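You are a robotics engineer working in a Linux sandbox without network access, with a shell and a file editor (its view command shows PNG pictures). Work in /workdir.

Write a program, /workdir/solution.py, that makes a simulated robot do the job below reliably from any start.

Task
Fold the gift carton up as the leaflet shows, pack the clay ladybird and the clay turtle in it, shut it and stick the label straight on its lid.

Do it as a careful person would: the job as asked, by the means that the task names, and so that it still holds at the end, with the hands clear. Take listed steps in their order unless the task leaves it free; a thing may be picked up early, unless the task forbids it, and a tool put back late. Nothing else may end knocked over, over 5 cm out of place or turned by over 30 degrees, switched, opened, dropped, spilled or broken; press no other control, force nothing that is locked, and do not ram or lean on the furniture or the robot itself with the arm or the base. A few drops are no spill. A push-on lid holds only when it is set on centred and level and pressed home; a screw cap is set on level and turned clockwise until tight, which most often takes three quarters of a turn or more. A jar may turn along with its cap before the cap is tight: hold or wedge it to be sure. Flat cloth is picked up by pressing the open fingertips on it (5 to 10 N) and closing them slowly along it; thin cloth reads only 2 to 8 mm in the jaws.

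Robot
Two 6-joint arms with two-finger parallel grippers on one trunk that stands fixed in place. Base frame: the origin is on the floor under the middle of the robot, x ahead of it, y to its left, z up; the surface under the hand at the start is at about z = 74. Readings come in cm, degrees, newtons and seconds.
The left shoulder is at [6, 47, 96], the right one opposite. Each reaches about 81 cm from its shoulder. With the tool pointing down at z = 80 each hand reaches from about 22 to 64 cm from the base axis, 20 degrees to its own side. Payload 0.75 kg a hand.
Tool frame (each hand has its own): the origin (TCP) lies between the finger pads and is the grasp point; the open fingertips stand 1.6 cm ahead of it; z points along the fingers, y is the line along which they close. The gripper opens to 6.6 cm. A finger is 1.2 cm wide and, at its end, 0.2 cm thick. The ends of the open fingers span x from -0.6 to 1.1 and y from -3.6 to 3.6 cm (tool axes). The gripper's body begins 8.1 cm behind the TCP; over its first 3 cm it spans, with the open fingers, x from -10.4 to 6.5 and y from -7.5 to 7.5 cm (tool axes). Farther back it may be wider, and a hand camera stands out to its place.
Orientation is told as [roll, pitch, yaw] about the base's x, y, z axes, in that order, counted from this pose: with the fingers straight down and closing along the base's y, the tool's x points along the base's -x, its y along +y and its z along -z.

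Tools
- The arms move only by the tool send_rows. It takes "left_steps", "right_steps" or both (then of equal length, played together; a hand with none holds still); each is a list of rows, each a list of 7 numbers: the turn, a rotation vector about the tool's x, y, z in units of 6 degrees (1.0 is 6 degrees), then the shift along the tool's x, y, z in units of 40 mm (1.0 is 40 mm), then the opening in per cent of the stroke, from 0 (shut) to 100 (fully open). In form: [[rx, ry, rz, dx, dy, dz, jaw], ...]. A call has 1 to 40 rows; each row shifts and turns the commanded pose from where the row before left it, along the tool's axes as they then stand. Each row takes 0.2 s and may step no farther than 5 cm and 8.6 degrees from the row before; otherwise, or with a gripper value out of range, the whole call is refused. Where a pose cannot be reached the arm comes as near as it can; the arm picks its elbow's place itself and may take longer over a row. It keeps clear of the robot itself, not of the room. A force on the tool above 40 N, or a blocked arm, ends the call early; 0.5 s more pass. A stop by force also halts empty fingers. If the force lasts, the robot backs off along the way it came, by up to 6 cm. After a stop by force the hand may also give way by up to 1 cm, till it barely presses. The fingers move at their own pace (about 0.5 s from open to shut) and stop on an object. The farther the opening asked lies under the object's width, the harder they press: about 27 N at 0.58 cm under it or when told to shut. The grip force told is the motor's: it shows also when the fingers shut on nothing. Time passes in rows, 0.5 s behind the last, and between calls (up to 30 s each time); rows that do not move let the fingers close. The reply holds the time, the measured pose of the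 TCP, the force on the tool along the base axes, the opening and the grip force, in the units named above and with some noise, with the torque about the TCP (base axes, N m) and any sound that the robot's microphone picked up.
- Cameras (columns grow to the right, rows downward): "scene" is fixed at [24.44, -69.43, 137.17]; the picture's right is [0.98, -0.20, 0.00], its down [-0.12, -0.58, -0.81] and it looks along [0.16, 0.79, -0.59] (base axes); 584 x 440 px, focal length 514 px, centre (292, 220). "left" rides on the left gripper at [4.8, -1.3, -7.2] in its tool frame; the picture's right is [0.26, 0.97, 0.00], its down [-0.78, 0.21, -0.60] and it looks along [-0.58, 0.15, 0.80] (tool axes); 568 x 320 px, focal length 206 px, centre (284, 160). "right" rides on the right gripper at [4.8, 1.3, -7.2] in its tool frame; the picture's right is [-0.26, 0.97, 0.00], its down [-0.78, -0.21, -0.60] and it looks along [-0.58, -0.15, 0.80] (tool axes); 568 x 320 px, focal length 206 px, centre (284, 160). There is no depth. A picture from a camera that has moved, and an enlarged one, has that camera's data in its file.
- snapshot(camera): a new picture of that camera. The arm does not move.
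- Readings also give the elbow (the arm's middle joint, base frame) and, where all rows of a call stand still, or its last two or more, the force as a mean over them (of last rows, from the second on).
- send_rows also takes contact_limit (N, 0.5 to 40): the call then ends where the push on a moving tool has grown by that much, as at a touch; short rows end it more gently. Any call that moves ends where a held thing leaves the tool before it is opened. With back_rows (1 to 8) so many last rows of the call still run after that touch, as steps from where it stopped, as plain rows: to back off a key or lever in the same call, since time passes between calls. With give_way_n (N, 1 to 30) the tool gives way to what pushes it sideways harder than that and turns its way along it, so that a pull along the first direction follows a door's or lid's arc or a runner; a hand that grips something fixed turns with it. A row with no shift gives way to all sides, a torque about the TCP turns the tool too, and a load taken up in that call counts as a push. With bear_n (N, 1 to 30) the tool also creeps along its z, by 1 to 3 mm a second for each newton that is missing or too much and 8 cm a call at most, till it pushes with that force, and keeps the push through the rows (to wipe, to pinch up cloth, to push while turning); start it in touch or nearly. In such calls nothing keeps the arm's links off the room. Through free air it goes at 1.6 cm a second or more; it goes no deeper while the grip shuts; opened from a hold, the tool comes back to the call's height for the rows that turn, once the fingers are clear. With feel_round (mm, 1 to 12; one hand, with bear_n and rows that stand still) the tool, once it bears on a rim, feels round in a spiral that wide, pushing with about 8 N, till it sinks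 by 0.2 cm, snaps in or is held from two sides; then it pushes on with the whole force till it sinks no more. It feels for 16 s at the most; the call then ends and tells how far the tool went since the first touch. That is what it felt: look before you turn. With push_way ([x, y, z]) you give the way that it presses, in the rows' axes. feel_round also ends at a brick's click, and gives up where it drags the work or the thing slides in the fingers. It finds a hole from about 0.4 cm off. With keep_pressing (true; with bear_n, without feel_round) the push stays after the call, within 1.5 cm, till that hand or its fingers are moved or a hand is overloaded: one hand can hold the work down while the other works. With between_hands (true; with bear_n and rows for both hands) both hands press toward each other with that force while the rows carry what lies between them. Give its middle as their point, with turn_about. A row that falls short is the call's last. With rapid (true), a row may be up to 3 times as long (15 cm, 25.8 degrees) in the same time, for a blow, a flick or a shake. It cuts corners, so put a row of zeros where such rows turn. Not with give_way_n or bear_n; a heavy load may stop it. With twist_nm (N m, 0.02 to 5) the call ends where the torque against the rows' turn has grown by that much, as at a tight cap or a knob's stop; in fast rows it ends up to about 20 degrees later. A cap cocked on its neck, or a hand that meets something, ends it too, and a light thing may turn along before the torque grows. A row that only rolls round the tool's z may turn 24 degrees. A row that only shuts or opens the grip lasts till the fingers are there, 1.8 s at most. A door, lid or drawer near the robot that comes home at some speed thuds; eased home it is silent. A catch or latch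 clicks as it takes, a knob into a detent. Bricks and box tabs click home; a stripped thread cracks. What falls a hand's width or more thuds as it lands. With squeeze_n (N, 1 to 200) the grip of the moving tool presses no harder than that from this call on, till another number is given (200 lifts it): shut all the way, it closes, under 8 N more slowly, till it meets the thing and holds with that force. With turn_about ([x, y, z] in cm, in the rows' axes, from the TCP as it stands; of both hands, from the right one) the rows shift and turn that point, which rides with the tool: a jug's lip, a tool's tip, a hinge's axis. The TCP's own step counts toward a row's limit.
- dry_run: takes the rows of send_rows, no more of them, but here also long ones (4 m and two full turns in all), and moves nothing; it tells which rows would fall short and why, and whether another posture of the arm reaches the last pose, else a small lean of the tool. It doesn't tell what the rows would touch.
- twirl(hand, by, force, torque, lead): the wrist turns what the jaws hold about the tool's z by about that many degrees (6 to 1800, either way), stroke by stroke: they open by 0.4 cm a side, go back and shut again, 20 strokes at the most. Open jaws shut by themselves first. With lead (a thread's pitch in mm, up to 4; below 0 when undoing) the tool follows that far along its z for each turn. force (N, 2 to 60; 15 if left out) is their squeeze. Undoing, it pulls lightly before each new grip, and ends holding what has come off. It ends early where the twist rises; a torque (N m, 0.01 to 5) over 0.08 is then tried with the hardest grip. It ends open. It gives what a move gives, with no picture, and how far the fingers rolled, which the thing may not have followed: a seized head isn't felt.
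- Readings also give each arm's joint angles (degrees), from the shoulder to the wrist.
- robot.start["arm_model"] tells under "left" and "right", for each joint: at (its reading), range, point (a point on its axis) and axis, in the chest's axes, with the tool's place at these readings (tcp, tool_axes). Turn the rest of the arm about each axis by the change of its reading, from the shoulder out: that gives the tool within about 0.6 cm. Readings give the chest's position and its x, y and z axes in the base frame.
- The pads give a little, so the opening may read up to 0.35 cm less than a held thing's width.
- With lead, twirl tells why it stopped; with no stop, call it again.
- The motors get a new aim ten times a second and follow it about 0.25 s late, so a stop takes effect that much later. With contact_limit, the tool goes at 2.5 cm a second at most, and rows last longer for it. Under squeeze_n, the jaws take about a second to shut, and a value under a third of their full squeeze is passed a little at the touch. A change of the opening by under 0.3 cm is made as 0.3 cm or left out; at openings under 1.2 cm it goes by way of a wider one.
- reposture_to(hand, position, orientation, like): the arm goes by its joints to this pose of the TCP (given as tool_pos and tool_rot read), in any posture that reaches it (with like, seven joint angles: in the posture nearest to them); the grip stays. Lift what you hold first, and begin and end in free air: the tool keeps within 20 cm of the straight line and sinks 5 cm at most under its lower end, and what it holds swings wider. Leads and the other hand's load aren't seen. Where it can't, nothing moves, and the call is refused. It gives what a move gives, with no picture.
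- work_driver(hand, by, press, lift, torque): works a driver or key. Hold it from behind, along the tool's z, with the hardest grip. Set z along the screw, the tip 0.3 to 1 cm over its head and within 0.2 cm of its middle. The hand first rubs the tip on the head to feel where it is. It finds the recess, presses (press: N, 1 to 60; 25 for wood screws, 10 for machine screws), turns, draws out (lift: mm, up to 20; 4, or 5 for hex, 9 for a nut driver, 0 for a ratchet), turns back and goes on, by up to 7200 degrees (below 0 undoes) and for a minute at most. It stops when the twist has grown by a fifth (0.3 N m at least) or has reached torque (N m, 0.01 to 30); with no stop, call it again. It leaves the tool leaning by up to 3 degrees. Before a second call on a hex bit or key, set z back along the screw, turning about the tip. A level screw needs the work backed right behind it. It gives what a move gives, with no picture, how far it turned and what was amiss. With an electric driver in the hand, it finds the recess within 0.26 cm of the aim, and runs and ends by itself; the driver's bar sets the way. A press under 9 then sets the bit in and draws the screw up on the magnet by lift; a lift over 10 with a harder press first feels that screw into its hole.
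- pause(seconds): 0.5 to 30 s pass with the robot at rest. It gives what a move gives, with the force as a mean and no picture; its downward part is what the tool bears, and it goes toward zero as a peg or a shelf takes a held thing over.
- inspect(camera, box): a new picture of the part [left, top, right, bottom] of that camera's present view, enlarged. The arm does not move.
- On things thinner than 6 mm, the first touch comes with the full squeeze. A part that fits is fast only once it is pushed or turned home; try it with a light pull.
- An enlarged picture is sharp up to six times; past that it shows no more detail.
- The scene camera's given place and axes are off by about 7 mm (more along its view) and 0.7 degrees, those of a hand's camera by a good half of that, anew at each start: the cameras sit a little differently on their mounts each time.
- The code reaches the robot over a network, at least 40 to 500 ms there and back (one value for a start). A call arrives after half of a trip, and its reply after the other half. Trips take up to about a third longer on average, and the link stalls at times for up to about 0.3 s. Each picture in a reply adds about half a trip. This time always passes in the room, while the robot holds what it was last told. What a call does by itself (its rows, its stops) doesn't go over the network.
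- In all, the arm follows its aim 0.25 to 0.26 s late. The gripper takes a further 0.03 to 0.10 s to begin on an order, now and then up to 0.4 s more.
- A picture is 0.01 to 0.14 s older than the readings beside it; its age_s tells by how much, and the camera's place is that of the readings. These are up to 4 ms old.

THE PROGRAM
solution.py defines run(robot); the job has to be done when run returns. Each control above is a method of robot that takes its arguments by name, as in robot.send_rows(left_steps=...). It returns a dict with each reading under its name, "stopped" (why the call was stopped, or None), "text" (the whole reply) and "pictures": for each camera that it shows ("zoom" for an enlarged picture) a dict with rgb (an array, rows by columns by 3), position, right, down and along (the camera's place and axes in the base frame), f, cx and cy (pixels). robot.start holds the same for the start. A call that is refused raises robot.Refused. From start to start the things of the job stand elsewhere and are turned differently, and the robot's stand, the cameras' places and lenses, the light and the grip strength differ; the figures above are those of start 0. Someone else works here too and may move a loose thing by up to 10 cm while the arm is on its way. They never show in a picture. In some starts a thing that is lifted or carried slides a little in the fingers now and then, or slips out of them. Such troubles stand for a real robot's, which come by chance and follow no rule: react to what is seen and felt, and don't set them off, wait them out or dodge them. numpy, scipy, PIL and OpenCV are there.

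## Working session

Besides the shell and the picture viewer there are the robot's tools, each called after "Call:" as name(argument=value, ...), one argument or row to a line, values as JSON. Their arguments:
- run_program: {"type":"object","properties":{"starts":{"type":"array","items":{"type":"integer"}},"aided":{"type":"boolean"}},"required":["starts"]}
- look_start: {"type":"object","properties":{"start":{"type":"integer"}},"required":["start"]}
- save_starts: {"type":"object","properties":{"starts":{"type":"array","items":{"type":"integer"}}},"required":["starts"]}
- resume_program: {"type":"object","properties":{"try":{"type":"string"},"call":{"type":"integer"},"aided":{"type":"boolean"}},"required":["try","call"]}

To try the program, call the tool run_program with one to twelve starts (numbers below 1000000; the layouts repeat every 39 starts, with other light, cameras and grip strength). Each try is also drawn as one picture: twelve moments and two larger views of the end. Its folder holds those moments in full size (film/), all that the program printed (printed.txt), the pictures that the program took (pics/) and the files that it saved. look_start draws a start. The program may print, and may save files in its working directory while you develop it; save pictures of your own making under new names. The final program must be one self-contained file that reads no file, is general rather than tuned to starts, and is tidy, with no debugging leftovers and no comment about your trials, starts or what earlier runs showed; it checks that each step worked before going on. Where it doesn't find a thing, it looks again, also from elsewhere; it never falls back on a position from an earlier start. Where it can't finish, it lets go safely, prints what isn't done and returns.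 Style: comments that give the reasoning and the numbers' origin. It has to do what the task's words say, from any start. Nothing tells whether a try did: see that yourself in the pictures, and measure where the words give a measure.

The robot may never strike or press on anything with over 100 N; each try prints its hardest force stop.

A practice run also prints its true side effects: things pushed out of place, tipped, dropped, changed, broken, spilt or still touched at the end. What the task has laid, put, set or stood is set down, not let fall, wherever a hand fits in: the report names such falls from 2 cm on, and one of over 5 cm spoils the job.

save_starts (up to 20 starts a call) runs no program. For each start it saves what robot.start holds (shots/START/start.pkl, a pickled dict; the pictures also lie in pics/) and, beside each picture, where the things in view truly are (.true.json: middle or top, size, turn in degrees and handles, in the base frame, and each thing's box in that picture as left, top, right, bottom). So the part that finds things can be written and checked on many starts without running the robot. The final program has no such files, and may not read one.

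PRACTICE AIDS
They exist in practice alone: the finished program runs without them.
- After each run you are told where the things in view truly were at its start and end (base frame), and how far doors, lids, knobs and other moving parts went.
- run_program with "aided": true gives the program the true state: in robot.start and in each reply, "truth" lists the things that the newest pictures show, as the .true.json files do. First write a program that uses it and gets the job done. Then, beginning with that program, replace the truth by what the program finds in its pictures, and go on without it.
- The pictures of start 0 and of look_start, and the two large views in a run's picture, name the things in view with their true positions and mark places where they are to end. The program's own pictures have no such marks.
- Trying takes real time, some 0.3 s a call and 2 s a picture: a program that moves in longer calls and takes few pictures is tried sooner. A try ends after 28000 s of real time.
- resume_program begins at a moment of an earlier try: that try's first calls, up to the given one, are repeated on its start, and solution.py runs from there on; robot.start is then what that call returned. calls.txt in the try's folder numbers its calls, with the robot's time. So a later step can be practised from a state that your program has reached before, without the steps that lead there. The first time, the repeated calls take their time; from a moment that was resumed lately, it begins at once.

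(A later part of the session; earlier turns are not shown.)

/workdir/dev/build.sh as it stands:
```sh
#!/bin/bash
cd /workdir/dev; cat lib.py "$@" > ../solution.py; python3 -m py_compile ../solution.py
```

```bash
cd /workdir; wc -l src/*.py solution.py; cat src/final.sh; cat src/build.sh
```

```text
    15 src/air.py
   132 src/animals.py
   156 src/bench.py
    84 src/carton.py
   432 src/core.py
   111 src/dbg.py
    92 src/dry.py
     8 src/ed.py
     3 src/env.py
   182 src/eyes.py
   391 src/fold.py
    74 src/geo.py
   296 src/lid.py
   280 src/see.py
  1953 solution.py
  4209 total
#!/bin/bash
cd /workdir/src; cat core.py see.py $(cat parts.txt) > ../solution.py; python3 -m py_compile ../solution.py
#!/bin/bash
# build.sh [python line]  e.g. build.sh "DBG.resume=('053_start3',120); DBG.stop='fold_sides'"
cd /workdir/src; (cat core.py see.py $(cat parts.txt) dbg.py; echo "$1") > ../solution.py; python3 -m py_compile ../solution.py
```

```bash
cd /workdir/src; cat core.py
```

```text
import re
from contextlib import suppress
from functools import partial

import cv2
import numpy as np
from scipy import ndimage
from scipy.optimize import least_squares
from scipy.spatial.transform import Rotation

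# Lengths are in cm and angles in degrees throughout.
HANDS = ("left", "right")
SIDE = {"left": 1.0, "right": -1.0}
OTHER = {"left": "right", "right": "left"}


class Failed(Exception):
    """A step did not work and there is no safe way to go on with it."""


class Upset(Exception):
    """A move was stopped or a thing left the fingers; the step is worth another try after a fresh look."""


def vec(*numbers):
    return np.array(numbers, float)


def unit(v):
    return v / np.linalg.norm(v)


def cos(angle):
    return np.cos(np.radians(angle))


def sin(angle):
    return np.sin(np.radians(angle))


def atan2(y, x):
    return np.degrees(np.arctan2(y, x))


def acos(value):
    return np.degrees(np.arccos(np.clip(value, -1, 1)))


def rot_x(a):
    return np.array([[1, 0, 0], [0, cos(a), -sin(a)], [0, sin(a), cos(a)]])


def rot_y(a):
    return np.array([[cos(a), 0, sin(a)], [0, 1, 0], [-sin(a), 0, cos(a)]])


def rot_z(a):
    return np.array([[cos(a), -sin(a), 0], [sin(a), cos(a), 0], [0, 0, 1]])


def rot_vec(v):
    return Rotation.from_rotvec(v, degrees=True).as_matrix()


def turn_of(R):
    return Rotation.from_matrix(R).as_rotvec(degrees=True)


UP = vec(0, 0, 1)

# ---------------------------------------------------------------------------------------------
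# The arms
# ---------------------------------------------------------------------------------------------

FINGERS_DOWN = np.diag([-1.0, 1.0, -1.0])
# Link lengths as robot.start["arm_model"] gives them.
UPPER_ARM = vec(5.955, 0, 30.0)
FOREARM = 30.0
WRIST_TO_TCP = 19.97
# The middle of the fingers' 1 cm wide end in the tool frame. All poses below are poses of this point.
TIP = vec(0.3, 0, 1.6)
# The joints' ranges, less what their commands may lead by.
LOWEST, HIGHEST = vec(-170, -100, 15, -168, -102, -170), vec(170, 68.5, 174, 168, 123, 170)
STROKE = 6.6
ROW_TIME = 0.2
# How far each joint stays behind its command through friction, as its readings show in free air; at shoulder
# and elbow it grows with each cm of the lever that the arm's weight has, and so does their sag.
DEAD_BAND = vec(0.11, 0.14, 0.20, 0.18, 0.18, 0.20)
DEAD_BAND_PER_CM = vec(0, 0.017, 0.007, 0, 0, 0)
SAG_PER_CM = vec(0, 0.028, 0.014, 0, 0, 0)
# The joints' stiffness in N m per radian. The waist and the rolling joints are by far the softest, so a plain
# command into a thing makes the fingers skid sideways; a push is therefore worked out joint by joint.
STIFFNESS = vec(43, 265, 227, 10, 37, 10)


def aim(heading, lean, roll=0.0):
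    """Fingers leaning from straight down towards a heading; at roll 0 the jaws close level."""
    return rot_z(heading) @ rot_y(-lean) @ rot_z(roll) @ FINGERS_DOWN


class Pose:
    """Where the fingertips are, how the tool is turned, how far the jaws are open, and the push (N) they give."""

    def __init__(self, p, R, gap=0.0, push=(0, 0, 0)):
        self.p, self.R, self.gap, self.push = np.array(p, float), R, gap, np.array(push, float)

    def shifted(self, by):
        return Pose(self.p + by, self.R, self.gap)

    def opened(self, gap):
        return Pose(self.p, self.R, gap)

    def towards(self, other, part):
        return Pose(self.p + part * (other.p - self.p), self.R @ rot_vec(part * turn_of(self.R.T @ other.R)),
                    self.gap + part * (other.gap - self.gap), self.push + part * (other.push - self.push))

    def least_rows_to(self, other):
        """A row may go 5 cm and 8.6 degrees."""
        return 1 + int(max(np.linalg.norm(other.p - self.p) / 4.8, np.linalg.norm(turn_of(self.R.T @ other.R)) / 8.4))

    def rows_to(self, other, speed):
        """Rows for an even pace; a sideways newton winds the command up by about 1 cm and 2 degrees. The jaws are
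        a row or two out of step with the arm, so they go slowly, or a single fingertip would leave its line."""
        push = np.linalg.norm((other.push - self.push) * vec(1, 1, 0.25))
        return int(np.ceil(max(np.linalg.norm(other.p - self.p) / (speed * ROW_TIME),
                               (np.linalg.norm(turn_of(self.R.T @ other.R)) + 2.5 * push) / 6.0,
                               abs(other.gap - self.gap) / 0.5, 1) - 0.05))


class Arm:
    """One arm: its kinematics, the errors of its readings, and the command that it was last given."""

    def __init__(self, name, start):
        self.name = name
        self.shoulder = vec(*start["chest position"]) + vec(*start["arm_model"][name]["point"][1])
        p, R = self.tcp_read(start)
        camera = Camera(start["pictures"][name])
        self.mount = R.T @ (camera.p - p), R.T @ camera.R
        # Joint zeros (6), shift and turn of the camera's mount (6), shift and turn of the shoulder (6).
        self.errors = np.zeros(18)
        self.command = Pose(p, R, STROKE)
        self.joints = self.joints_read(start)
        self.gap = STROKE
        self.push = np.zeros(3)
        self.sense = np.zeros(6)
        # For each joint: how much of the usual friction and sag it has, and a steady miss; and their covariance.
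        self.habits = np.tile(vec(1, 1, 0), (6, 1))
        self.doubts = np.tile(np.diag(vec(0.25, 0.3, 0.12) ** 2), (6, 1, 1))
        self.lead = np.zeros(6)
        self.rest = None  # while the hand carries a thing: a pose in which that stands on the board
        self.balance = np.ones(3, np.float32)  # undoes the camera's colour cast

    def tcp_read(self, reply):
        turn = Rotation.from_euler("xyz", reply[self.name + "_tool_rot"], degrees=True).as_matrix()
        return vec(*reply[self.name + "_tool_pos"]), turn @ FINGERS_DOWN

    def joints_read(self, reply):
        """Taken from the pose, which is read more finely than the joints are."""
        return self.inverse(*self.tcp_read(reply), reply[self.name + "_joint angles"][5] < 0)

    def forward(self, q):
        upper = rot_z(q[0]) @ rot_y(q[1])
        fore = upper @ rot_y(q[2])
        R = fore @ rot_z(q[3]) @ rot_y(q[4]) @ rot_z(q[5])
        return self.shoulder + upper @ UPPER_ARM + FOREARM * fore[:, 2] + WRIST_TO_TCP * R[:, 2], R

    def wind_up(self, q, push):
        """How far each joint must be commanded past its place for the fingertips to give this push."""
        upper = rot_z(q[0]) @ rot_y(q[1])
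        fore = upper @ rot_y(q[2])
        elbow = self.shoulder + upper @ UPPER_ARM
        wrist = elbow + FOREARM * fore[:, 2]
        p, R = self.forward(q)
        axes = np.array([UP, upper[:, 1], upper[:, 1], fore[:, 2], (fore @ rot_z(q[3]))[:, 1], R[:, 2]])
        levers = (p + R @ TIP - np.array([self.shoulder, self.shoulder, elbow, wrist, wrist, wrist])) / 100
        return np.degrees(np.cross(axes, levers) @ push / STIFFNESS)

    def inverse(self, p, R, cocked):
        """The elbow-up posture. The wrist bends down as at the start, or is cocked up for a hand that lies flat."""
        wrist = p - WRIST_TO_TCP * R[:, 2] - self.shoulder
        far, upper, crank = np.linalg.norm(wrist), np.linalg.norm(UPPER_ARM), atan2(UPPER_ARM[0], UPPER_ARM[2])
        waist = atan2(wrist[1], wrist[0])
        shoulder = acos(wrist[2] / far) - acos((upper ** 2 + far ** 2 - FOREARM ** 2) / (2 * upper * far)) - crank
        elbow = acos((far ** 2 - upper ** 2 - FOREARM ** 2) / (2 * upper * FOREARM)) + crank
        M = (rot_z(waist) @ rot_y(shoulder + elbow)).T @ R
        s = -1 if cocked else 1
        # A roll just past half a turn is counted on the side from which each hand comes to it in this job.
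        seam = {"left": 154, "right": 195}[self.name]
        roll = (atan2(s * M[2, 1], -s * M[2, 0]) + seam) % 360 - seam
        return vec(waist, shoulder, elbow, atan2(s * M[1, 2], s * M[0, 2]), s * acos(M[2, 2]), roll)

    def tcp_true(self, q, errors=None):
        e = self.errors if errors is None else errors
        p, R = self.forward(q + e[:6])
        tilt = rot_vec(e[15:])
        return self.shoulder + tilt @ (p - self.shoulder) + e[12:15], tilt @ R

    def pose_at(self, q, gap, push=(0, 0, 0)):
        p, R = self.tcp_true(q)
        return Pose(p + R @ TIP, R, gap, push)

    def joints_for(self, pose, cocked=None):
        """The joint readings at which the fingertips truly have this pose; the wrist stays as it is unless told."""
        cocked = self.joints[4] < 0 if cocked is None else cocked
        tilt = rot_vec(self.errors[15:])
        p = self.shoulder + tilt.T @ (pose.p - pose.R @ TIP - self.errors[12:15] - self.shoulder)
        return self.inverse(p, tilt.T @ pose.R, cocked) - self.errors[:6]

    def way_along(self, poses):
        """A roll that runs out of its range waits at its end rather than jump to the other one."""
        joints = np.degrees(np.unwrap(np.radians([self.joints, *map(self.joints_for, poses)]), axis=0))
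        return [(q, pose.gap, pose.push) for q, pose in zip(joints[1:], poses)]

    def joints_of_picture(self, camera):
        R = camera.R @ self.mount[1].T
        return self.inverse(camera.p - R @ self.mount[0], R, self.joints[4] < 0)

    def camera_at(self, q, errors=None):
        e = self.errors if errors is None else errors
        p, R = self.tcp_true(q, e)
        return p + R @ (self.mount[0] + e[6:9]), R @ rot_vec(e[9:12]) @ self.mount[1]

    def heading_to(self, p):
        return atan2(p[1] - self.shoulder[1], p[0] - self.shoulder[0])

    def reaches(self, pose, cocked=None):
        """Within the joints' ranges, and clear of the stretched elbow and the straight wrist."""
        q = self.joints_for(pose, cocked)
        return np.all((LOWEST < q) & (q < HIGHEST)) and q[2] > 25 and abs(q[4]) > 10

    def parked(self, end):
        """Joints with the arm drawn up and the wrist nearly straight, its rolls half way to those of the end."""
        rolls = (self.joints + end) / 2
        return vec(-30 * SIDE[self.name], -10, 115, rolls[3], 14 * np.sign(self.joints[4]), rolls[5])

    @property
    def goal(self):
        return self.pose_at(self.joints, self.gap, self.push)

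    def lag_terms(self):
        """For each joint, what friction, sag and a steady miss would each ask to be added to its command."""
        q = self.joints
        fore, hand = FOREARM * sin(q[1] + q[2]), WRIST_TO_TCP * (rot_z(-q[0]) @ self.forward(q)[1])[0, 2]
        levers = vec(0, (rot_y(q[1]) @ UPPER_ARM)[0] + 0.7 * fore + 0.2 * hand, fore + 0.3 * hand, 0, 0, 0)
        return np.c_[(DEAD_BAND + DEAD_BAND_PER_CM * abs(levers)) * self.sense, -SAG_PER_CM * levers, np.ones(6)]

    def forget_place(self):
        """The steady miss belongs to a posture; after a long way it is as unknown as at first."""
        self.habits[:, 2] = self.doubts[:, 2, :] = self.doubts[:, :, 2] = 0
        self.doubts += np.diag(vec(0.04, 0.03, 0.15) ** 2)

    def learn(self, reply):
        """At rest in free air: a Kalman step on the habits, where a joint's rest scatters by 0.12 degrees."""
        misses = np.clip(self.joints - self.joints_read(reply), -1.5, 1.5)
        for terms, needed, habit, doubt in zip(self.lag_terms(), self.lead + misses, self.habits, self.doubts):
            gain = doubt @ terms / (terms @ doubt @ terms + 0.12 ** 2)
            habit += gain * (needed - terms @ habit)
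            doubt -= 0.8 * np.outer(gain, terms @ doubt)
        return misses

    def command_for(self, q, gap, push):
        """Takes the next goal. Each joint is led by its dead band in the sense that it moves, and held up."""
        q = np.clip(q, LOWEST, HIGHEST)
        self.sense = np.clip(self.sense + (q - self.joints) / 0.08, -1, 1)
        self.joints, self.gap, self.push = q, gap, push
        self.lead = (self.lag_terms() * self.habits).sum(1)
        return Pose(*self.forward(np.clip(q + self.lead + self.wind_up(q, push), LOWEST - 1, HIGHEST + 1)), gap)

    def row_to(self, command):
        last, self.command = self.command, command
        row = [*(turn_of(last.R.T @ command.R) / 6), *(last.R.T @ (command.p - last.p) / 4),
               np.clip(100 * command.gap / STROKE, 0, 100)]
        return [float(number) for number in row]

    def stay(self, reply):
        """Gives up the goal and takes the place where the arm is instead."""
        self.joints, self.sense, self.push = self.joints_read(reply), np.zeros(6), np.zeros(3)


class Hands:
    """Moves both arms in true coordinates and takes pictures whose camera places are corrected."""

    def __init__(self, robot):
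        self.robot = robot
        self.reply = robot.start
        self.arms = {name: Arm(name, robot.start) for name in HANDS}
        self.clicks = 0

    def pin_commands(self):
        """Rows count from the last command, which is only roughly known at the start and after a stop."""
        for hand, arm in self.arms.items():
            held_up = arm.joints_read(self.reply) + (arm.lag_terms() * arm.habits)[:, 1:].sum(1)
            try:
                self.reposture(hand, held_up)
            except self.robot.Refused:
                arm.command = Pose(*arm.forward(held_up), arm.gap)

    def call(self, control, **arguments):
        reply = getattr(self.robot, control)(**arguments)
        if "left_tool_pos" in reply:
            self.reply = reply
        self.clicks += reply["text"].count("click")
        return reply

    def goal(self, hand):
        return self.arms[hand].goal

    def pose(self, hand):
        arm = self.arms[hand]
        return arm.pose_at(arm.joints_read(self.reply), self.reply[hand + "_finger_gap"])

    def lag(self, hand):
        """How far the fingertips are held off their goal: the arm is soft, so this is our sense of touch."""
        return self.pose(hand).p - self.goal(hand).p

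    def play(self, ways, hold=0, **options):
        """Plays lists of (joints, gap, push) for the hands together; a hand with no list keeps its goal."""
        count = max(len(way) for way in ways.values()) + hold
        ways = {hand: ways.get(hand, [(arm.joints, arm.gap, arm.push)]) for hand, arm in self.arms.items()}
        done, restarts = 0, 0
        while done < count:
            rows, marks = {hand: [] for hand in HANDS}, []
            while done < count and len(marks) < 34:
                commands = {hand: self.arms[hand].command_for(*way[min(done, len(way) - 1)])
                            for hand, way in ways.items()}
                parts = max(self.arms[hand].command.least_rows_to(commands[hand]) for hand in HANDS)
                for left in range(parts, 0, -1):
                    marks.append(done)
                    for hand, arm in self.arms.items():
                        rows[hand].append(arm.row_to(arm.command.towards(commands[hand], 1 / left)))
                done += 1
            reply = self.call("send_rows", left_steps=rows["left"], right_steps=rows["right"], **options)
            stop = reply["stopped"] or ("out of reach" if "out of reach" in reply["text"] else "")
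            if not stop:
                continue
            self.pin_commands()
            # Card that slides between the closing jaws, as it should in a pinch, is also told as lost.
            lost = re.search(r"row (\d+) \((left|right) hand\): the held thing left", reply["text"])
            if lost and not self.arms[lost[2]].rest and restarts < 4:
                done, restarts = marks[min(int(lost[1]), len(marks)) - 1], restarts + 1
                continue
            for arm in self.arms.values():
                arm.stay(reply)
            raise Upset(stop)

    def move(self, paths, speed=8.0, **options):
        """Straight lines through the poses {hand: pose or list}; the hands pass their n-th poses together."""
        paths = {hand: path if isinstance(path, list) else [path] for hand, path in paths.items()}
        here = {hand: self.goal(hand) for hand in paths}
        lines = {hand: [] for hand in paths}
        for index in range(max(len(path) for path in paths.values())):
            there = {hand: path[min(index, len(path) - 1)] for hand, path in paths.items()}
            count = max(here[hand].rows_to(there[hand], speed) for hand in paths)
            for hand in paths:
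                lines[hand] += [here[hand].towards(there[hand], (k + 1) / count) for k in range(count)]
            here = there
        self.play({hand: self.arms[hand].way_along(line) for hand, line in lines.items()}, **options)

    def jaws(self, hand, gap, squeeze=200):
        """Opens or shuts one hand on the spot; returns the opening that it came to."""
        arm = self.arms[hand]
        arm.gap = arm.command.gap = gap
        self.call("send_rows", squeeze_n=squeeze, **{hand + "_steps": [arm.row_to(arm.command)] * 2})
        return self.reply[hand + "_finger_gap"]

    def turn_joints(self, ends, gaps, speed=20.0, **options):
        count = 1.0
        for hand, end in ends.items():
            arm = self.arms[hand]
            marks = [arm.forward(arm.joints + part * (end - arm.joints)) for part in np.linspace(0, 1, 13)]
            for (p, R), (next_p, next_R) in zip(marks, marks[1:]):
                count = max(count, 12 * np.linalg.norm(next_p - p) / (speed * ROW_TIME),
                            12 * np.linalg.norm(turn_of(R.T @ next_R)) / 6.2)
        parts = np.linspace(0, 1, int(np.ceil(count)) + 1)[1:]
        ways = {}
        for hand, end in ends.items():
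            q, gap = self.arms[hand].joints, self.arms[hand].gap
            ways[hand] = [(q + part * (end - q), gap + part * (gaps[hand] - gap), np.zeros(3)) for part in parts]
        self.play(ways, **options)

    def swing(self, poses, speed=20.0, cocked=()):
        """Through free air by the joints, so that a wrist never turns the short way into its end stop."""
        ends = {hand: self.arms[hand].joints_for(pose, hand in cocked) for hand, pose in poses.items()}
        gaps = {hand: pose.gap for hand, pose in poses.items()}
        # Rows cannot take a wrist through its straight posture; that is done high up, by a short reposture.
        flips = {hand: self.arms[hand].parked(end) for hand, end in ends.items()
                 if end[4] * self.arms[hand].joints[4] < 0}
        if flips:
            self.turn_joints(flips, gaps, speed)
        for hand, q in flips.items():
            self.arms[hand].joints = q * vec(1, 1, 1, 1, -1, 1)
            self.reposture(hand, self.arms[hand].joints)
        self.turn_joints(ends, gaps, speed, hold=3)
        for hand in poses:
            self.arms[hand].forget_place()
            self.arms[hand].learn(self.reply)

    def reposture(self, hand, q):
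        arm = self.arms[hand]
        p, R = arm.forward(q)
        mirror = -SIDE[hand]  # the left arm reads its waist and rolls the other way round
        like = [mirror * q[0], q[1], 0.0, q[2], mirror * q[3], q[4], mirror * q[5]]
        self.call("reposture_to", hand=hand, position=p.tolist(), like=[float(angle) for angle in like],
                  orientation=Rotation.from_matrix(R @ FINGERS_DOWN).as_euler("xyz", degrees=True).tolist())
        arm.command = Pose(p, R, arm.gap)

    def settle(self, poses, within=0.2):
        """A move in free air, then a nudge for each joint that misses, till the fingertips are on their goal."""
        self.move(poses, hold=2)
        for _ in range(3):
            off = [hand for hand in poses if np.linalg.norm(self.lag(hand)) > within]
            if not off:
                return
            for hand in off:
                arm = self.arms[hand]
                misses = arm.learn(self.reply)
                arm.sense = np.where(abs(misses) > 0.08, np.sign(misses), arm.sense)
            self.move({hand: self.goal(hand) for hand in off}, hold=1)

    def look(self, name, box=None):
        if box is None:
            camera = Camera(self.call("snapshot", camera=name)["pictures"][name])
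        else:
            camera = Camera(self.call("inspect", camera=name, box=[int(b) for b in box])["pictures"]["zoom"])
        if name in self.arms:
            arm = self.arms[name]
            camera.joints = arm.joints_of_picture(camera)
            camera.p, camera.R = arm.camera_at(camera.joints)
            camera.rgb = camera.rgb * arm.balance
            camera.hidden = camera.mask(finger_hulls(self.pose(name)))
        return camera
```

```bash
cd /workdir/src; cat carton.py bench.py animals.py
```

```text
# ---------------------------------------------------------------------------------------------
# The carton as stiff panels on creases
# ---------------------------------------------------------------------------------------------

class Panel:
    """A panel of the flat blank: the panel that carries it, its crease and its outline."""

    def __init__(self, parent, out, crease, corners):
        self.parent = parent
        self.out = vec(*out, 0)
        self.axis = np.cross(self.out, UP)
        self.pivot = crease * self.out + CARD / 2 * UP
        corners = np.array(corners, float)
        if cv2.contourArea(corners.astype(np.float32), oriented=True) < 0:
            corners = corners[::-1]
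        self.corners = np.c_[corners, np.full(len(corners), CARD / 2)]
        self.solid = np.r_[self.corners - CARD / 2 * UP, self.corners + CARD / 2 * UP]


def make_panels():
    def about_x(half):
        return half + [(x, -y) for x, y in half[::-1] if y]

    def about_y(half):
        return half + [(-x, y) for x, y in half[::-1]]

    ear = [(5.1, 8.0), (5.17, 12.05), (5.6, 12.48), (8.95, 12.48), (10.42, 10.05), (10.55, 8.0)]
    wing = [(10.95, 7.2), (11.2, 8.2), (11.55, 9.0), (12.05, 9.7), (12.85, 10.55), (15.0, 12.22), (17.9, 12.22),
            (19.7, 7.2)]
    panels = {
        "floor": Panel(None, (1, 0), 0, about_x([(-4.9, 8.3), (4.9, 8.3)])),
        "front": Panel("floor", (-1, 0), 4.9,
                       about_x([(-4.9, 8.1), (-10.7, 8.1), (-10.7, 1.08), (-9.96, 0.75), (-9.65, 0)])),
        "back": Panel("floor", (1, 0), 4.9, about_x([(4.9, 8.1), (10.8, 8.1)])),
        "lid": Panel("back", (1, 0), 10.8, about_x([(10.8, 7.3), (20.3, 7.3)])),
        "tuck": Panel("lid", (1, 0), 20.3,
                      about_x([(20.3, 6.8), (23.5, 6.8), (24.2, 6.65), (24.93, 6.15), (25.43, 5.4), (25.6, 4.7)]))}
    for side, s in SIDE.items():
        for name, parent, crease, corners in (
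                ("front ear", "front", 8.0, [(-x, y) for x, y in ear]),
                ("back ear", "back", 8.0, ear),
                ("wing", "lid", 7.2, wing),
                ("outer", "floor", 8.3, about_y([(5.0, 8.3), (5.0, 14.2)])),
                ("rim", side + " outer", 14.2, about_y([(4.58, 14.2), (4.56, 14.87)])),
                ("inner", side + " rim", 14.87, about_y([(4.56, 14.87), (4.25, 20.62), (1.05, 20.62), (0.8, 20.95)]))):
            panels[side + " " + name] = Panel(parent, (0, s), crease, [(x, s * y) for x, y in corners])
    return panels


PANELS = make_panels()


class Carton:
    """Where the carton stands and how far each crease is folded."""

    def __init__(self, frame, angles=None):
        self.frame = frame
        self.angles = {**dict.fromkeys(PANELS, 0.0), **(angles or {})}

    def folded(self, angles):
        return Carton(self.frame, {**self.angles, **angles})

    def place(self, name):
        """(R, t) that take a point of the flat blank to where its panel now holds it, in the carton's frame."""
        panel = PANELS[name]
        if panel.parent is None:
            return np.eye(3), np.zeros(3)
        R, t = self.place(panel.parent)
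        fold = rot_vec(panel.axis * self.angles[name])
        return R @ fold, t + R @ (panel.pivot - fold @ panel.pivot)

    def spot(self, name, x, y, off=0.0):
        """A point of a panel, so far off its middle plane towards the carton's inside."""
        R, t = self.place(name)
        return R @ vec(x, y, CARD / 2 + off) + t

    def moved(self, *place):
        return Carton(Frame(*place), self.angles)

    def solids(self):
        """All panels' corners in the carton's frame."""
        places = {name: self.place(name) for name in PANELS}
        return [PANELS[name].solid @ R.T + t for name, (R, t) in places.items()]


# ---------------------------------------------------------------------------------------------
# What all steps share
# ---------------------------------------------------------------------------------------------

STAND_FACE, STAND_TOP = 18.0, 83.3  # the robot's own stand, which overhangs the board
ONE_CARD = 0.1  # the jaws read 0.2 to 0.3 cm on one card, 0.9 on a double wall and 0 on nothing


def tool(back, camera):
    """The tool's axes, from the direction in which the wrist lies and the side that the camera is on."""
    z = -unit(vec(*back))
    x = unit(vec(*camera) - z * (z @ vec(*camera)))
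    return np.stack([x, np.cross(z, x), z], 1)


def finger(frame, point, R, gap, side, push=(0, 0, 0)):
    """The pose that puts one fingertip, the one on the given side, at a point of the frame."""
    y = R[:, 1] * np.sign(R[:, 1] @ vec(*side))
    return frame.pose(vec(*point) - y * gap / 2, R, gap, push)


def require(condition, trouble):
    if not condition:
        raise Upset(trouble)


class Bench:
    """The hands, and what is known of the things on the board."""

    def __init__(self, robot):
        self.hands = Hands(robot)
        self.carton = None
        self.place = None  # where the carton is to be worked on
        self.animals = {}
        self.done = set()
        self.sight = None, None

    def lookout(self, hand):
        """High beside the carton, clear of the upright lid, with the box in view between the open fingers."""
        s, frame = SIDE[hand], self.carton.frame
        return Pose((np.clip(frame.x, 30, 40), np.clip(frame.y, -8, 16) + 18.4 * s, BOARD + 21.7), aim(-90 * s, 15), STROKE)

    def survey(self, loose=()):
        """Looks with both hands where the carton is and how the loose creases stand."""
        hands = self.hands
        if self.sight[0] is not hands.reply:
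            hands.swing({hand: self.lookout(hand) for hand in HANDS})
            sight = Sight([hands.look(hand) for hand in HANDS])
            self.sight = hands.reply, sight
        return self.match(self.sight[1], loose)

    def match(self, sight, loose=()):
        carton = sight.carton(self.carton, loose)
        require(sight.misfit(carton) < 0.2, "the carton does not look as it should")
        self.carton = carton
        return carton

    def glance(self, hand):
        """A last look before a hand takes hold: someone may have moved the carton meanwhile."""
        sight = Sight([self.hands.look(hand)])
        found = sight.placed(self.carton, 4.0)
        moved = np.linalg.norm(found.frame.origin - self.carton.frame.origin) > 1.5
        require(not (moved and sight.misfit(found) < 0.5 * sight.misfit(self.carton) - 0.02), "the carton was moved")

    def fold(self, angles):
        self.carton = self.carton.folded(angles)
        return self.carton

    def view_of(self, hand, point, height):
        """A picture from so high above a point, which shows just over the fingertips."""
        arm = self.hands.arms[hand]
        for lean in range(-10, 41, 5):
            R = aim(arm.heading_to(point), lean)
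            ray = R @ vec(-sin(16), 0, cos(16))
            pose = Pose(point + ray * height / ray[2] - R @ (arm.mount[0] - TIP), R, STROKE)
            if arm.reaches(pose, False) and arm.joints_for(pose, False)[2] > 50:
                break
        self.hands.swing({hand: pose})
        return self.hands.look(hand)

    def leaning(self, hand, point, least):
        """For a hand inside the carton: camera off the lid, and leaning as far as the arm's reach asks."""
        for lean in range(least, 50, 3):
            R = rot_y(-8) @ aim(-90 * SIDE[hand], lean, -90 * SIDE[hand])
            if self.hands.arms[hand].joints_for(self.carton.frame.pose(point, R), False)[2] > 55:
                break
        return R

    def press_floor(self, hand, x, y):
        """Holds the carton down with shut fingertips."""
        frame, R = self.carton.frame, self.leaning(hand, (x, y, 0.4), 16)
        self.hands.swing({hand: frame.pose(vec(x, y, 6.4) - 4 * R[:, 2], R)})
        self.hands.move({hand: [frame.pose((x, y, 1.5), R), frame.pose((x, y, 0.4), R),
                                frame.pose((x, y, 0.4), R, 0, -22 * UP)]}, speed=6)

    def take_hold(self, hand, pose_for, least=ONE_CARD):
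        """Comes down over upright card and grips it; pose_for(gap, out) gives the poses."""
        self.hands.settle({hand: pose_for(3, 5)})
        self.hands.move({hand: pose_for(3, 0)}, speed=5)
        require(self.hands.jaws(hand, 0) > least, "the jaws missed the card")

    def let_go(self, hand):
        """Sets down what it alone carries, and leaves in the plane of the open jaws, so that card slides out of them."""
        hands, arm = self.hands, self.hands.arms[hand]
        rest, arm.rest = arm.rest, None
        if rest and hands.pose(hand).gap > ONE_CARD and not hands.arms[OTHER[hand]].rest:
            hands.move({hand: [rest.shifted((arm.goal.p - rest.p) * UP), rest]}, speed=4)
        goal = arm.goal
        eased = goal.opened(STROKE * (hands.pose(hand).gap > ONE_CARD))
        out = eased.shifted(11 * unit(1.5 * (UP - goal.R[:, 1] * goal.R[2, 1]) - goal.R[:, 2]))
        hands.move({hand: [goal.opened(goal.gap), eased, out, out.shifted(vec(0, 4 * SIDE[hand], 4))]}, speed=7)

    def back_off(self):
        for hand in sorted(HANDS, key=lambda hand: self.hands.pose(hand).gap > ONE_CARD):
            if self.hands.goal(hand).p[2] < BOARD + 20.5:
                with suppress(Upset):
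                    self.let_go(hand)
        self.sight = None, None

    def attempt(self, step, *arguments):
        """Each step begins with a fresh look and leaves out what is done, so it can simply be tried again."""
        for _ in range(4):
            try:
                return step(self, *arguments)
            except (Upset, self.hands.robot.Refused) as upset:
                trouble = str(upset)
                self.back_off()
        raise Failed(trouble)


def upright(yaw, lean=18.0):
    """Jaws that close across this direction; at yaw 0 the lean keeps the camera off the upright lid."""
    return rot_z(yaw) @ rot_y(-lean) @ aim(-90, 0, -90)


def drag(bench, z, to, loose=()):
    """Slides the carton under two fingertips on its floor or its lid: they grip card better than the board does."""
    start, angles = bench.carton.frame, bench.carton.angles
    hand = "left" if start.y + to.y > 0 else "right"
    R = upright(0) if angles["back"] > 25 and angles["lid"] < 80 else aim(-50 * SIDE[hand], 25)

    def on(frame, up=0.0, push=0.0):
        return frame.pose(vec(0.8, 0, z) - up * R[:, 2], R, STROKE, -push * UP)

    bench.hands.swing({hand: on(start, 9)})
    bench.hands.move({hand: [on(start), on(start, 0, 8), on(to, 0, 8), on(to), on(to, 9)]}, speed=4)
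    bench.carton = Carton(to, angles)
    return bench.survey(loose)


def astray(bench):
    """Too near the stand, or too far from the working place; turned, the carton brings a wrist nearer the stand."""
    x, y, yaw = (bench.carton.frame.numbers - bench.place.numbers)[:3]
    return not (0.35 * abs(yaw) - 3 < x < 4 and abs(y) < 2.5)


# ---------------------------------------------------------------------------------------------
# The animals
# ---------------------------------------------------------------------------------------------

# Balls (middle from the fingertips, radius) round the gripper's camera, the bracket opposite, its rail and its fingers.
HAND_BALLS = [((4.7, 0, -9.8), 2.5), ((-9, 0, -13), 3.5)]
HAND_BALLS += [((0, s * y, z), radius) for s in (1, -1) for y, z, radius in ((6, -10.6, 3), (4.5, -5, 1.8), (3.7, -2, 1))]
SEAT = 2.6  # the animals sit side by side, this far from the middle of the floor


def seek_animal(bench, name):
    """Looks from close above, first where the animal was last seen or the scene camera sees it, then all over."""
    def clues():
        yield bench.animals.get(name)
        yield find_animal(bench.hands.look("scene"), name)[0]
        for x, y in ((45, 28), (33, 33), (45, 42), (33, 50), (50, 14), (35, 12)):
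            yield find_animal(bench.view_of("left", vec(x, y, BOARD), 34), name)[0]

    for clue in clues():
        for _ in range(2):
            if clue:
                by_lid = bench.carton.angles["back"] > 25 and abs(bench.carton.frame.local(clue.origin)[1]) < 18
                clue, whole = find_animal(bench.view_of("left", clue.origin, 34 if by_lid else 24), name)
                if whole:
                    bench.animals[name] = clue
                    return clue
    raise Failed(f"the {name} was not found")


def room_for_hand(bench, pose):
    """How near the gripper's body comes to the carton, or to the 3 cm that the robot keeps from its stand."""
    card = np.concatenate([np.linspace(solid, np.roll(solid, 1, 0), 5).reshape(-1, 3) for solid in bench.carton.solids()])
    card = bench.carton.frame.point(card)
    room = []
    for middle, radius in HAND_BALLS:
        p = pose.p + pose.R @ middle
        room += [np.hypot(max(p[0] - STAND_FACE, 0), max(p[2] - STAND_TOP, 0)) - radius - 3,
                 np.linalg.norm(card - p, axis=1).min() - radius]
    return min(room)


def animal_grip(bench, name):
    """The (yaw, lean) nearest to square across the animal at which the arm reaches and the hand has room."""
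    animal, arm = bench.animals[name], bench.hands.arms["left"]
    other = next(place for key, place in bench.animals.items() if key != name)

    def cost(choice):
        turn, lean = choice
        pose = Pose(animal.point((0, 0, 0.4)), upright(animal.yaw + turn, lean))
        if not (arm.reaches(pose, False) and arm.reaches(pose.shifted(7 * UP), False)):
            return 1e6
        beside = min(np.linalg.norm(pose.p + s * 3.5 * pose.R[:, 1] - other.origin) for s in (1, -1)) - 3.2
        return abs((turn + 90) % 180 - 90) + 1.5 * abs(lean - 18) + 0.05 * abs((animal.yaw + turn + 180) % 360 - 180) \
            - 40 * min(room_for_hand(bench, pose), 0) - 40 * min(beside, 0)

    turn, lean = min(((half + skew, lean) for half in (0, 180) for skew in range(-45, 46, 15)
                      for lean in (18, 8, 28, 0, 36)), key=cost)
    return animal.yaw + turn, lean


def pick_up(bench, name):
    """Takes an animal with 5 N, for clay; returns its width in the jaws."""
    hands = bench.hands
    animal = seek_animal(bench, name)
    R = upright(*animal_grip(bench, name))
    hands.swing({"left": Pose(animal.point((0, 0, 7.4)), R, STROKE)})
    closer, _ = find_animal(hands.look("left"), name)
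    bench.animals[name] = closer or animal
    require(closer and np.linalg.norm(closer.origin - animal.origin) < 1.2, f"the {name} was moved")
    grip = Pose(closer.point((0, 0, 0.4)), R, STROKE)
    hands.settle({"left": grip.shifted(3 * UP)})
    hands.move({"left": grip}, speed=5)
    width = hands.jaws("left", 0, squeeze=5)
    require(width > 2.5, f"the jaws missed the {name}")
    hands.arms["left"].rest = grip.opened(0)
    hands.move({"left": grip.opened(0).shifted(3 * UP)})
    return width


def set_down(bench, name, pose, width):
    hands = bench.hands
    hands.move({"left": pose}, speed=4)
    require(hands.pose("left").gap > 2, f"the {name} slipped out")
    hands.arms["left"].rest = None
    hands.jaws("left", min(width + 0.9, STROKE))
    hands.move({"left": hands.goal("left").shifted(5 * UP)})


def in_the_way(bench, point):
    """Under the left flap at the working place, or where the left hand's body sweeps low beside it."""
    x, y, _ = bench.place.local(point)
    return -12 < x < 8.5 and y < 31 or -14 < x < 13 and y < 25


def clear_the_way(bench, name):
    if not in_the_way(bench, bench.animals[name].origin):
        return
    other = next(place for key, place in bench.animals.items() if key != name)
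    width = pick_up(bench, name)
    arm = bench.hands.arms["left"]
    spots = [Pose(bench.place.point((x, y, 0.5)), rot_z(turn) @ arm.goal.R)
             for turn in (0, 30, -30, 60, -60) for x, y in ((15, 28), (13, 35), (20, 22), (5, 36))]
    there = max(spots, key=lambda spot: min(np.linalg.norm(spot.p - other.origin), 9) + 9 * arm.reaches(spot))
    bench.hands.swing({"left": there.shifted(3 * UP)}, speed=12)
    set_down(bench, name, there, width)
    bench.animals[name] = Frame(*there.p[:2], 0)
    bench.hands.move({"left": there.shifted(10 * UP).opened(STROKE)})


def pack(bench, name):
    hands = bench.hands
    frame = bench.survey(["lid"]).frame
    y = SEAT if bench.done & set(ANIMALS) else -SEAT
    width = pick_up(bench, name)
    # Low as far as the box, so that a slip is no fall to speak of, then just over its 6.2 cm wall.
    R = upright(0)
    here = hands.goal("left")
    aside = 25 - frame.local(here.p)[1]
    if aside > 0:  # the hand's body would hit the lid as it turns; an animal that slipped may lie behind a wall
        here = here.shifted(4.4 * UP * (aside > 15))
        hands.move({"left": [here, here.shifted(aside * frame.R[:, 1])]})
    hands.swing({"left": frame.pose((3, 25, 3.5), R)}, speed=12)
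    hands.move({"left": [frame.pose((-1, 14, 7.6), R), frame.pose((-1, y, 7.6), R), frame.pose((0.2, y, 4.5), R)]}, speed=10)
    set_down(bench, name, frame.pose((0.3, y, 0.7), R), width)
    hands.move({"left": frame.pose((-1.5, y, 10), R, STROKE)}, hold=2)
    animal, _ = find_animal(hands.look("left"), name)
    hands.move({"left": frame.pose((-2, 18, 11), R, STROKE)}, speed=14)
    require(animal and np.linalg.norm(frame.local(animal.origin) - (0.3, y, 0)) < 2, f"the {name} is not in its place")
    bench.animals[name] = animal
    bench.done.add(name)
```

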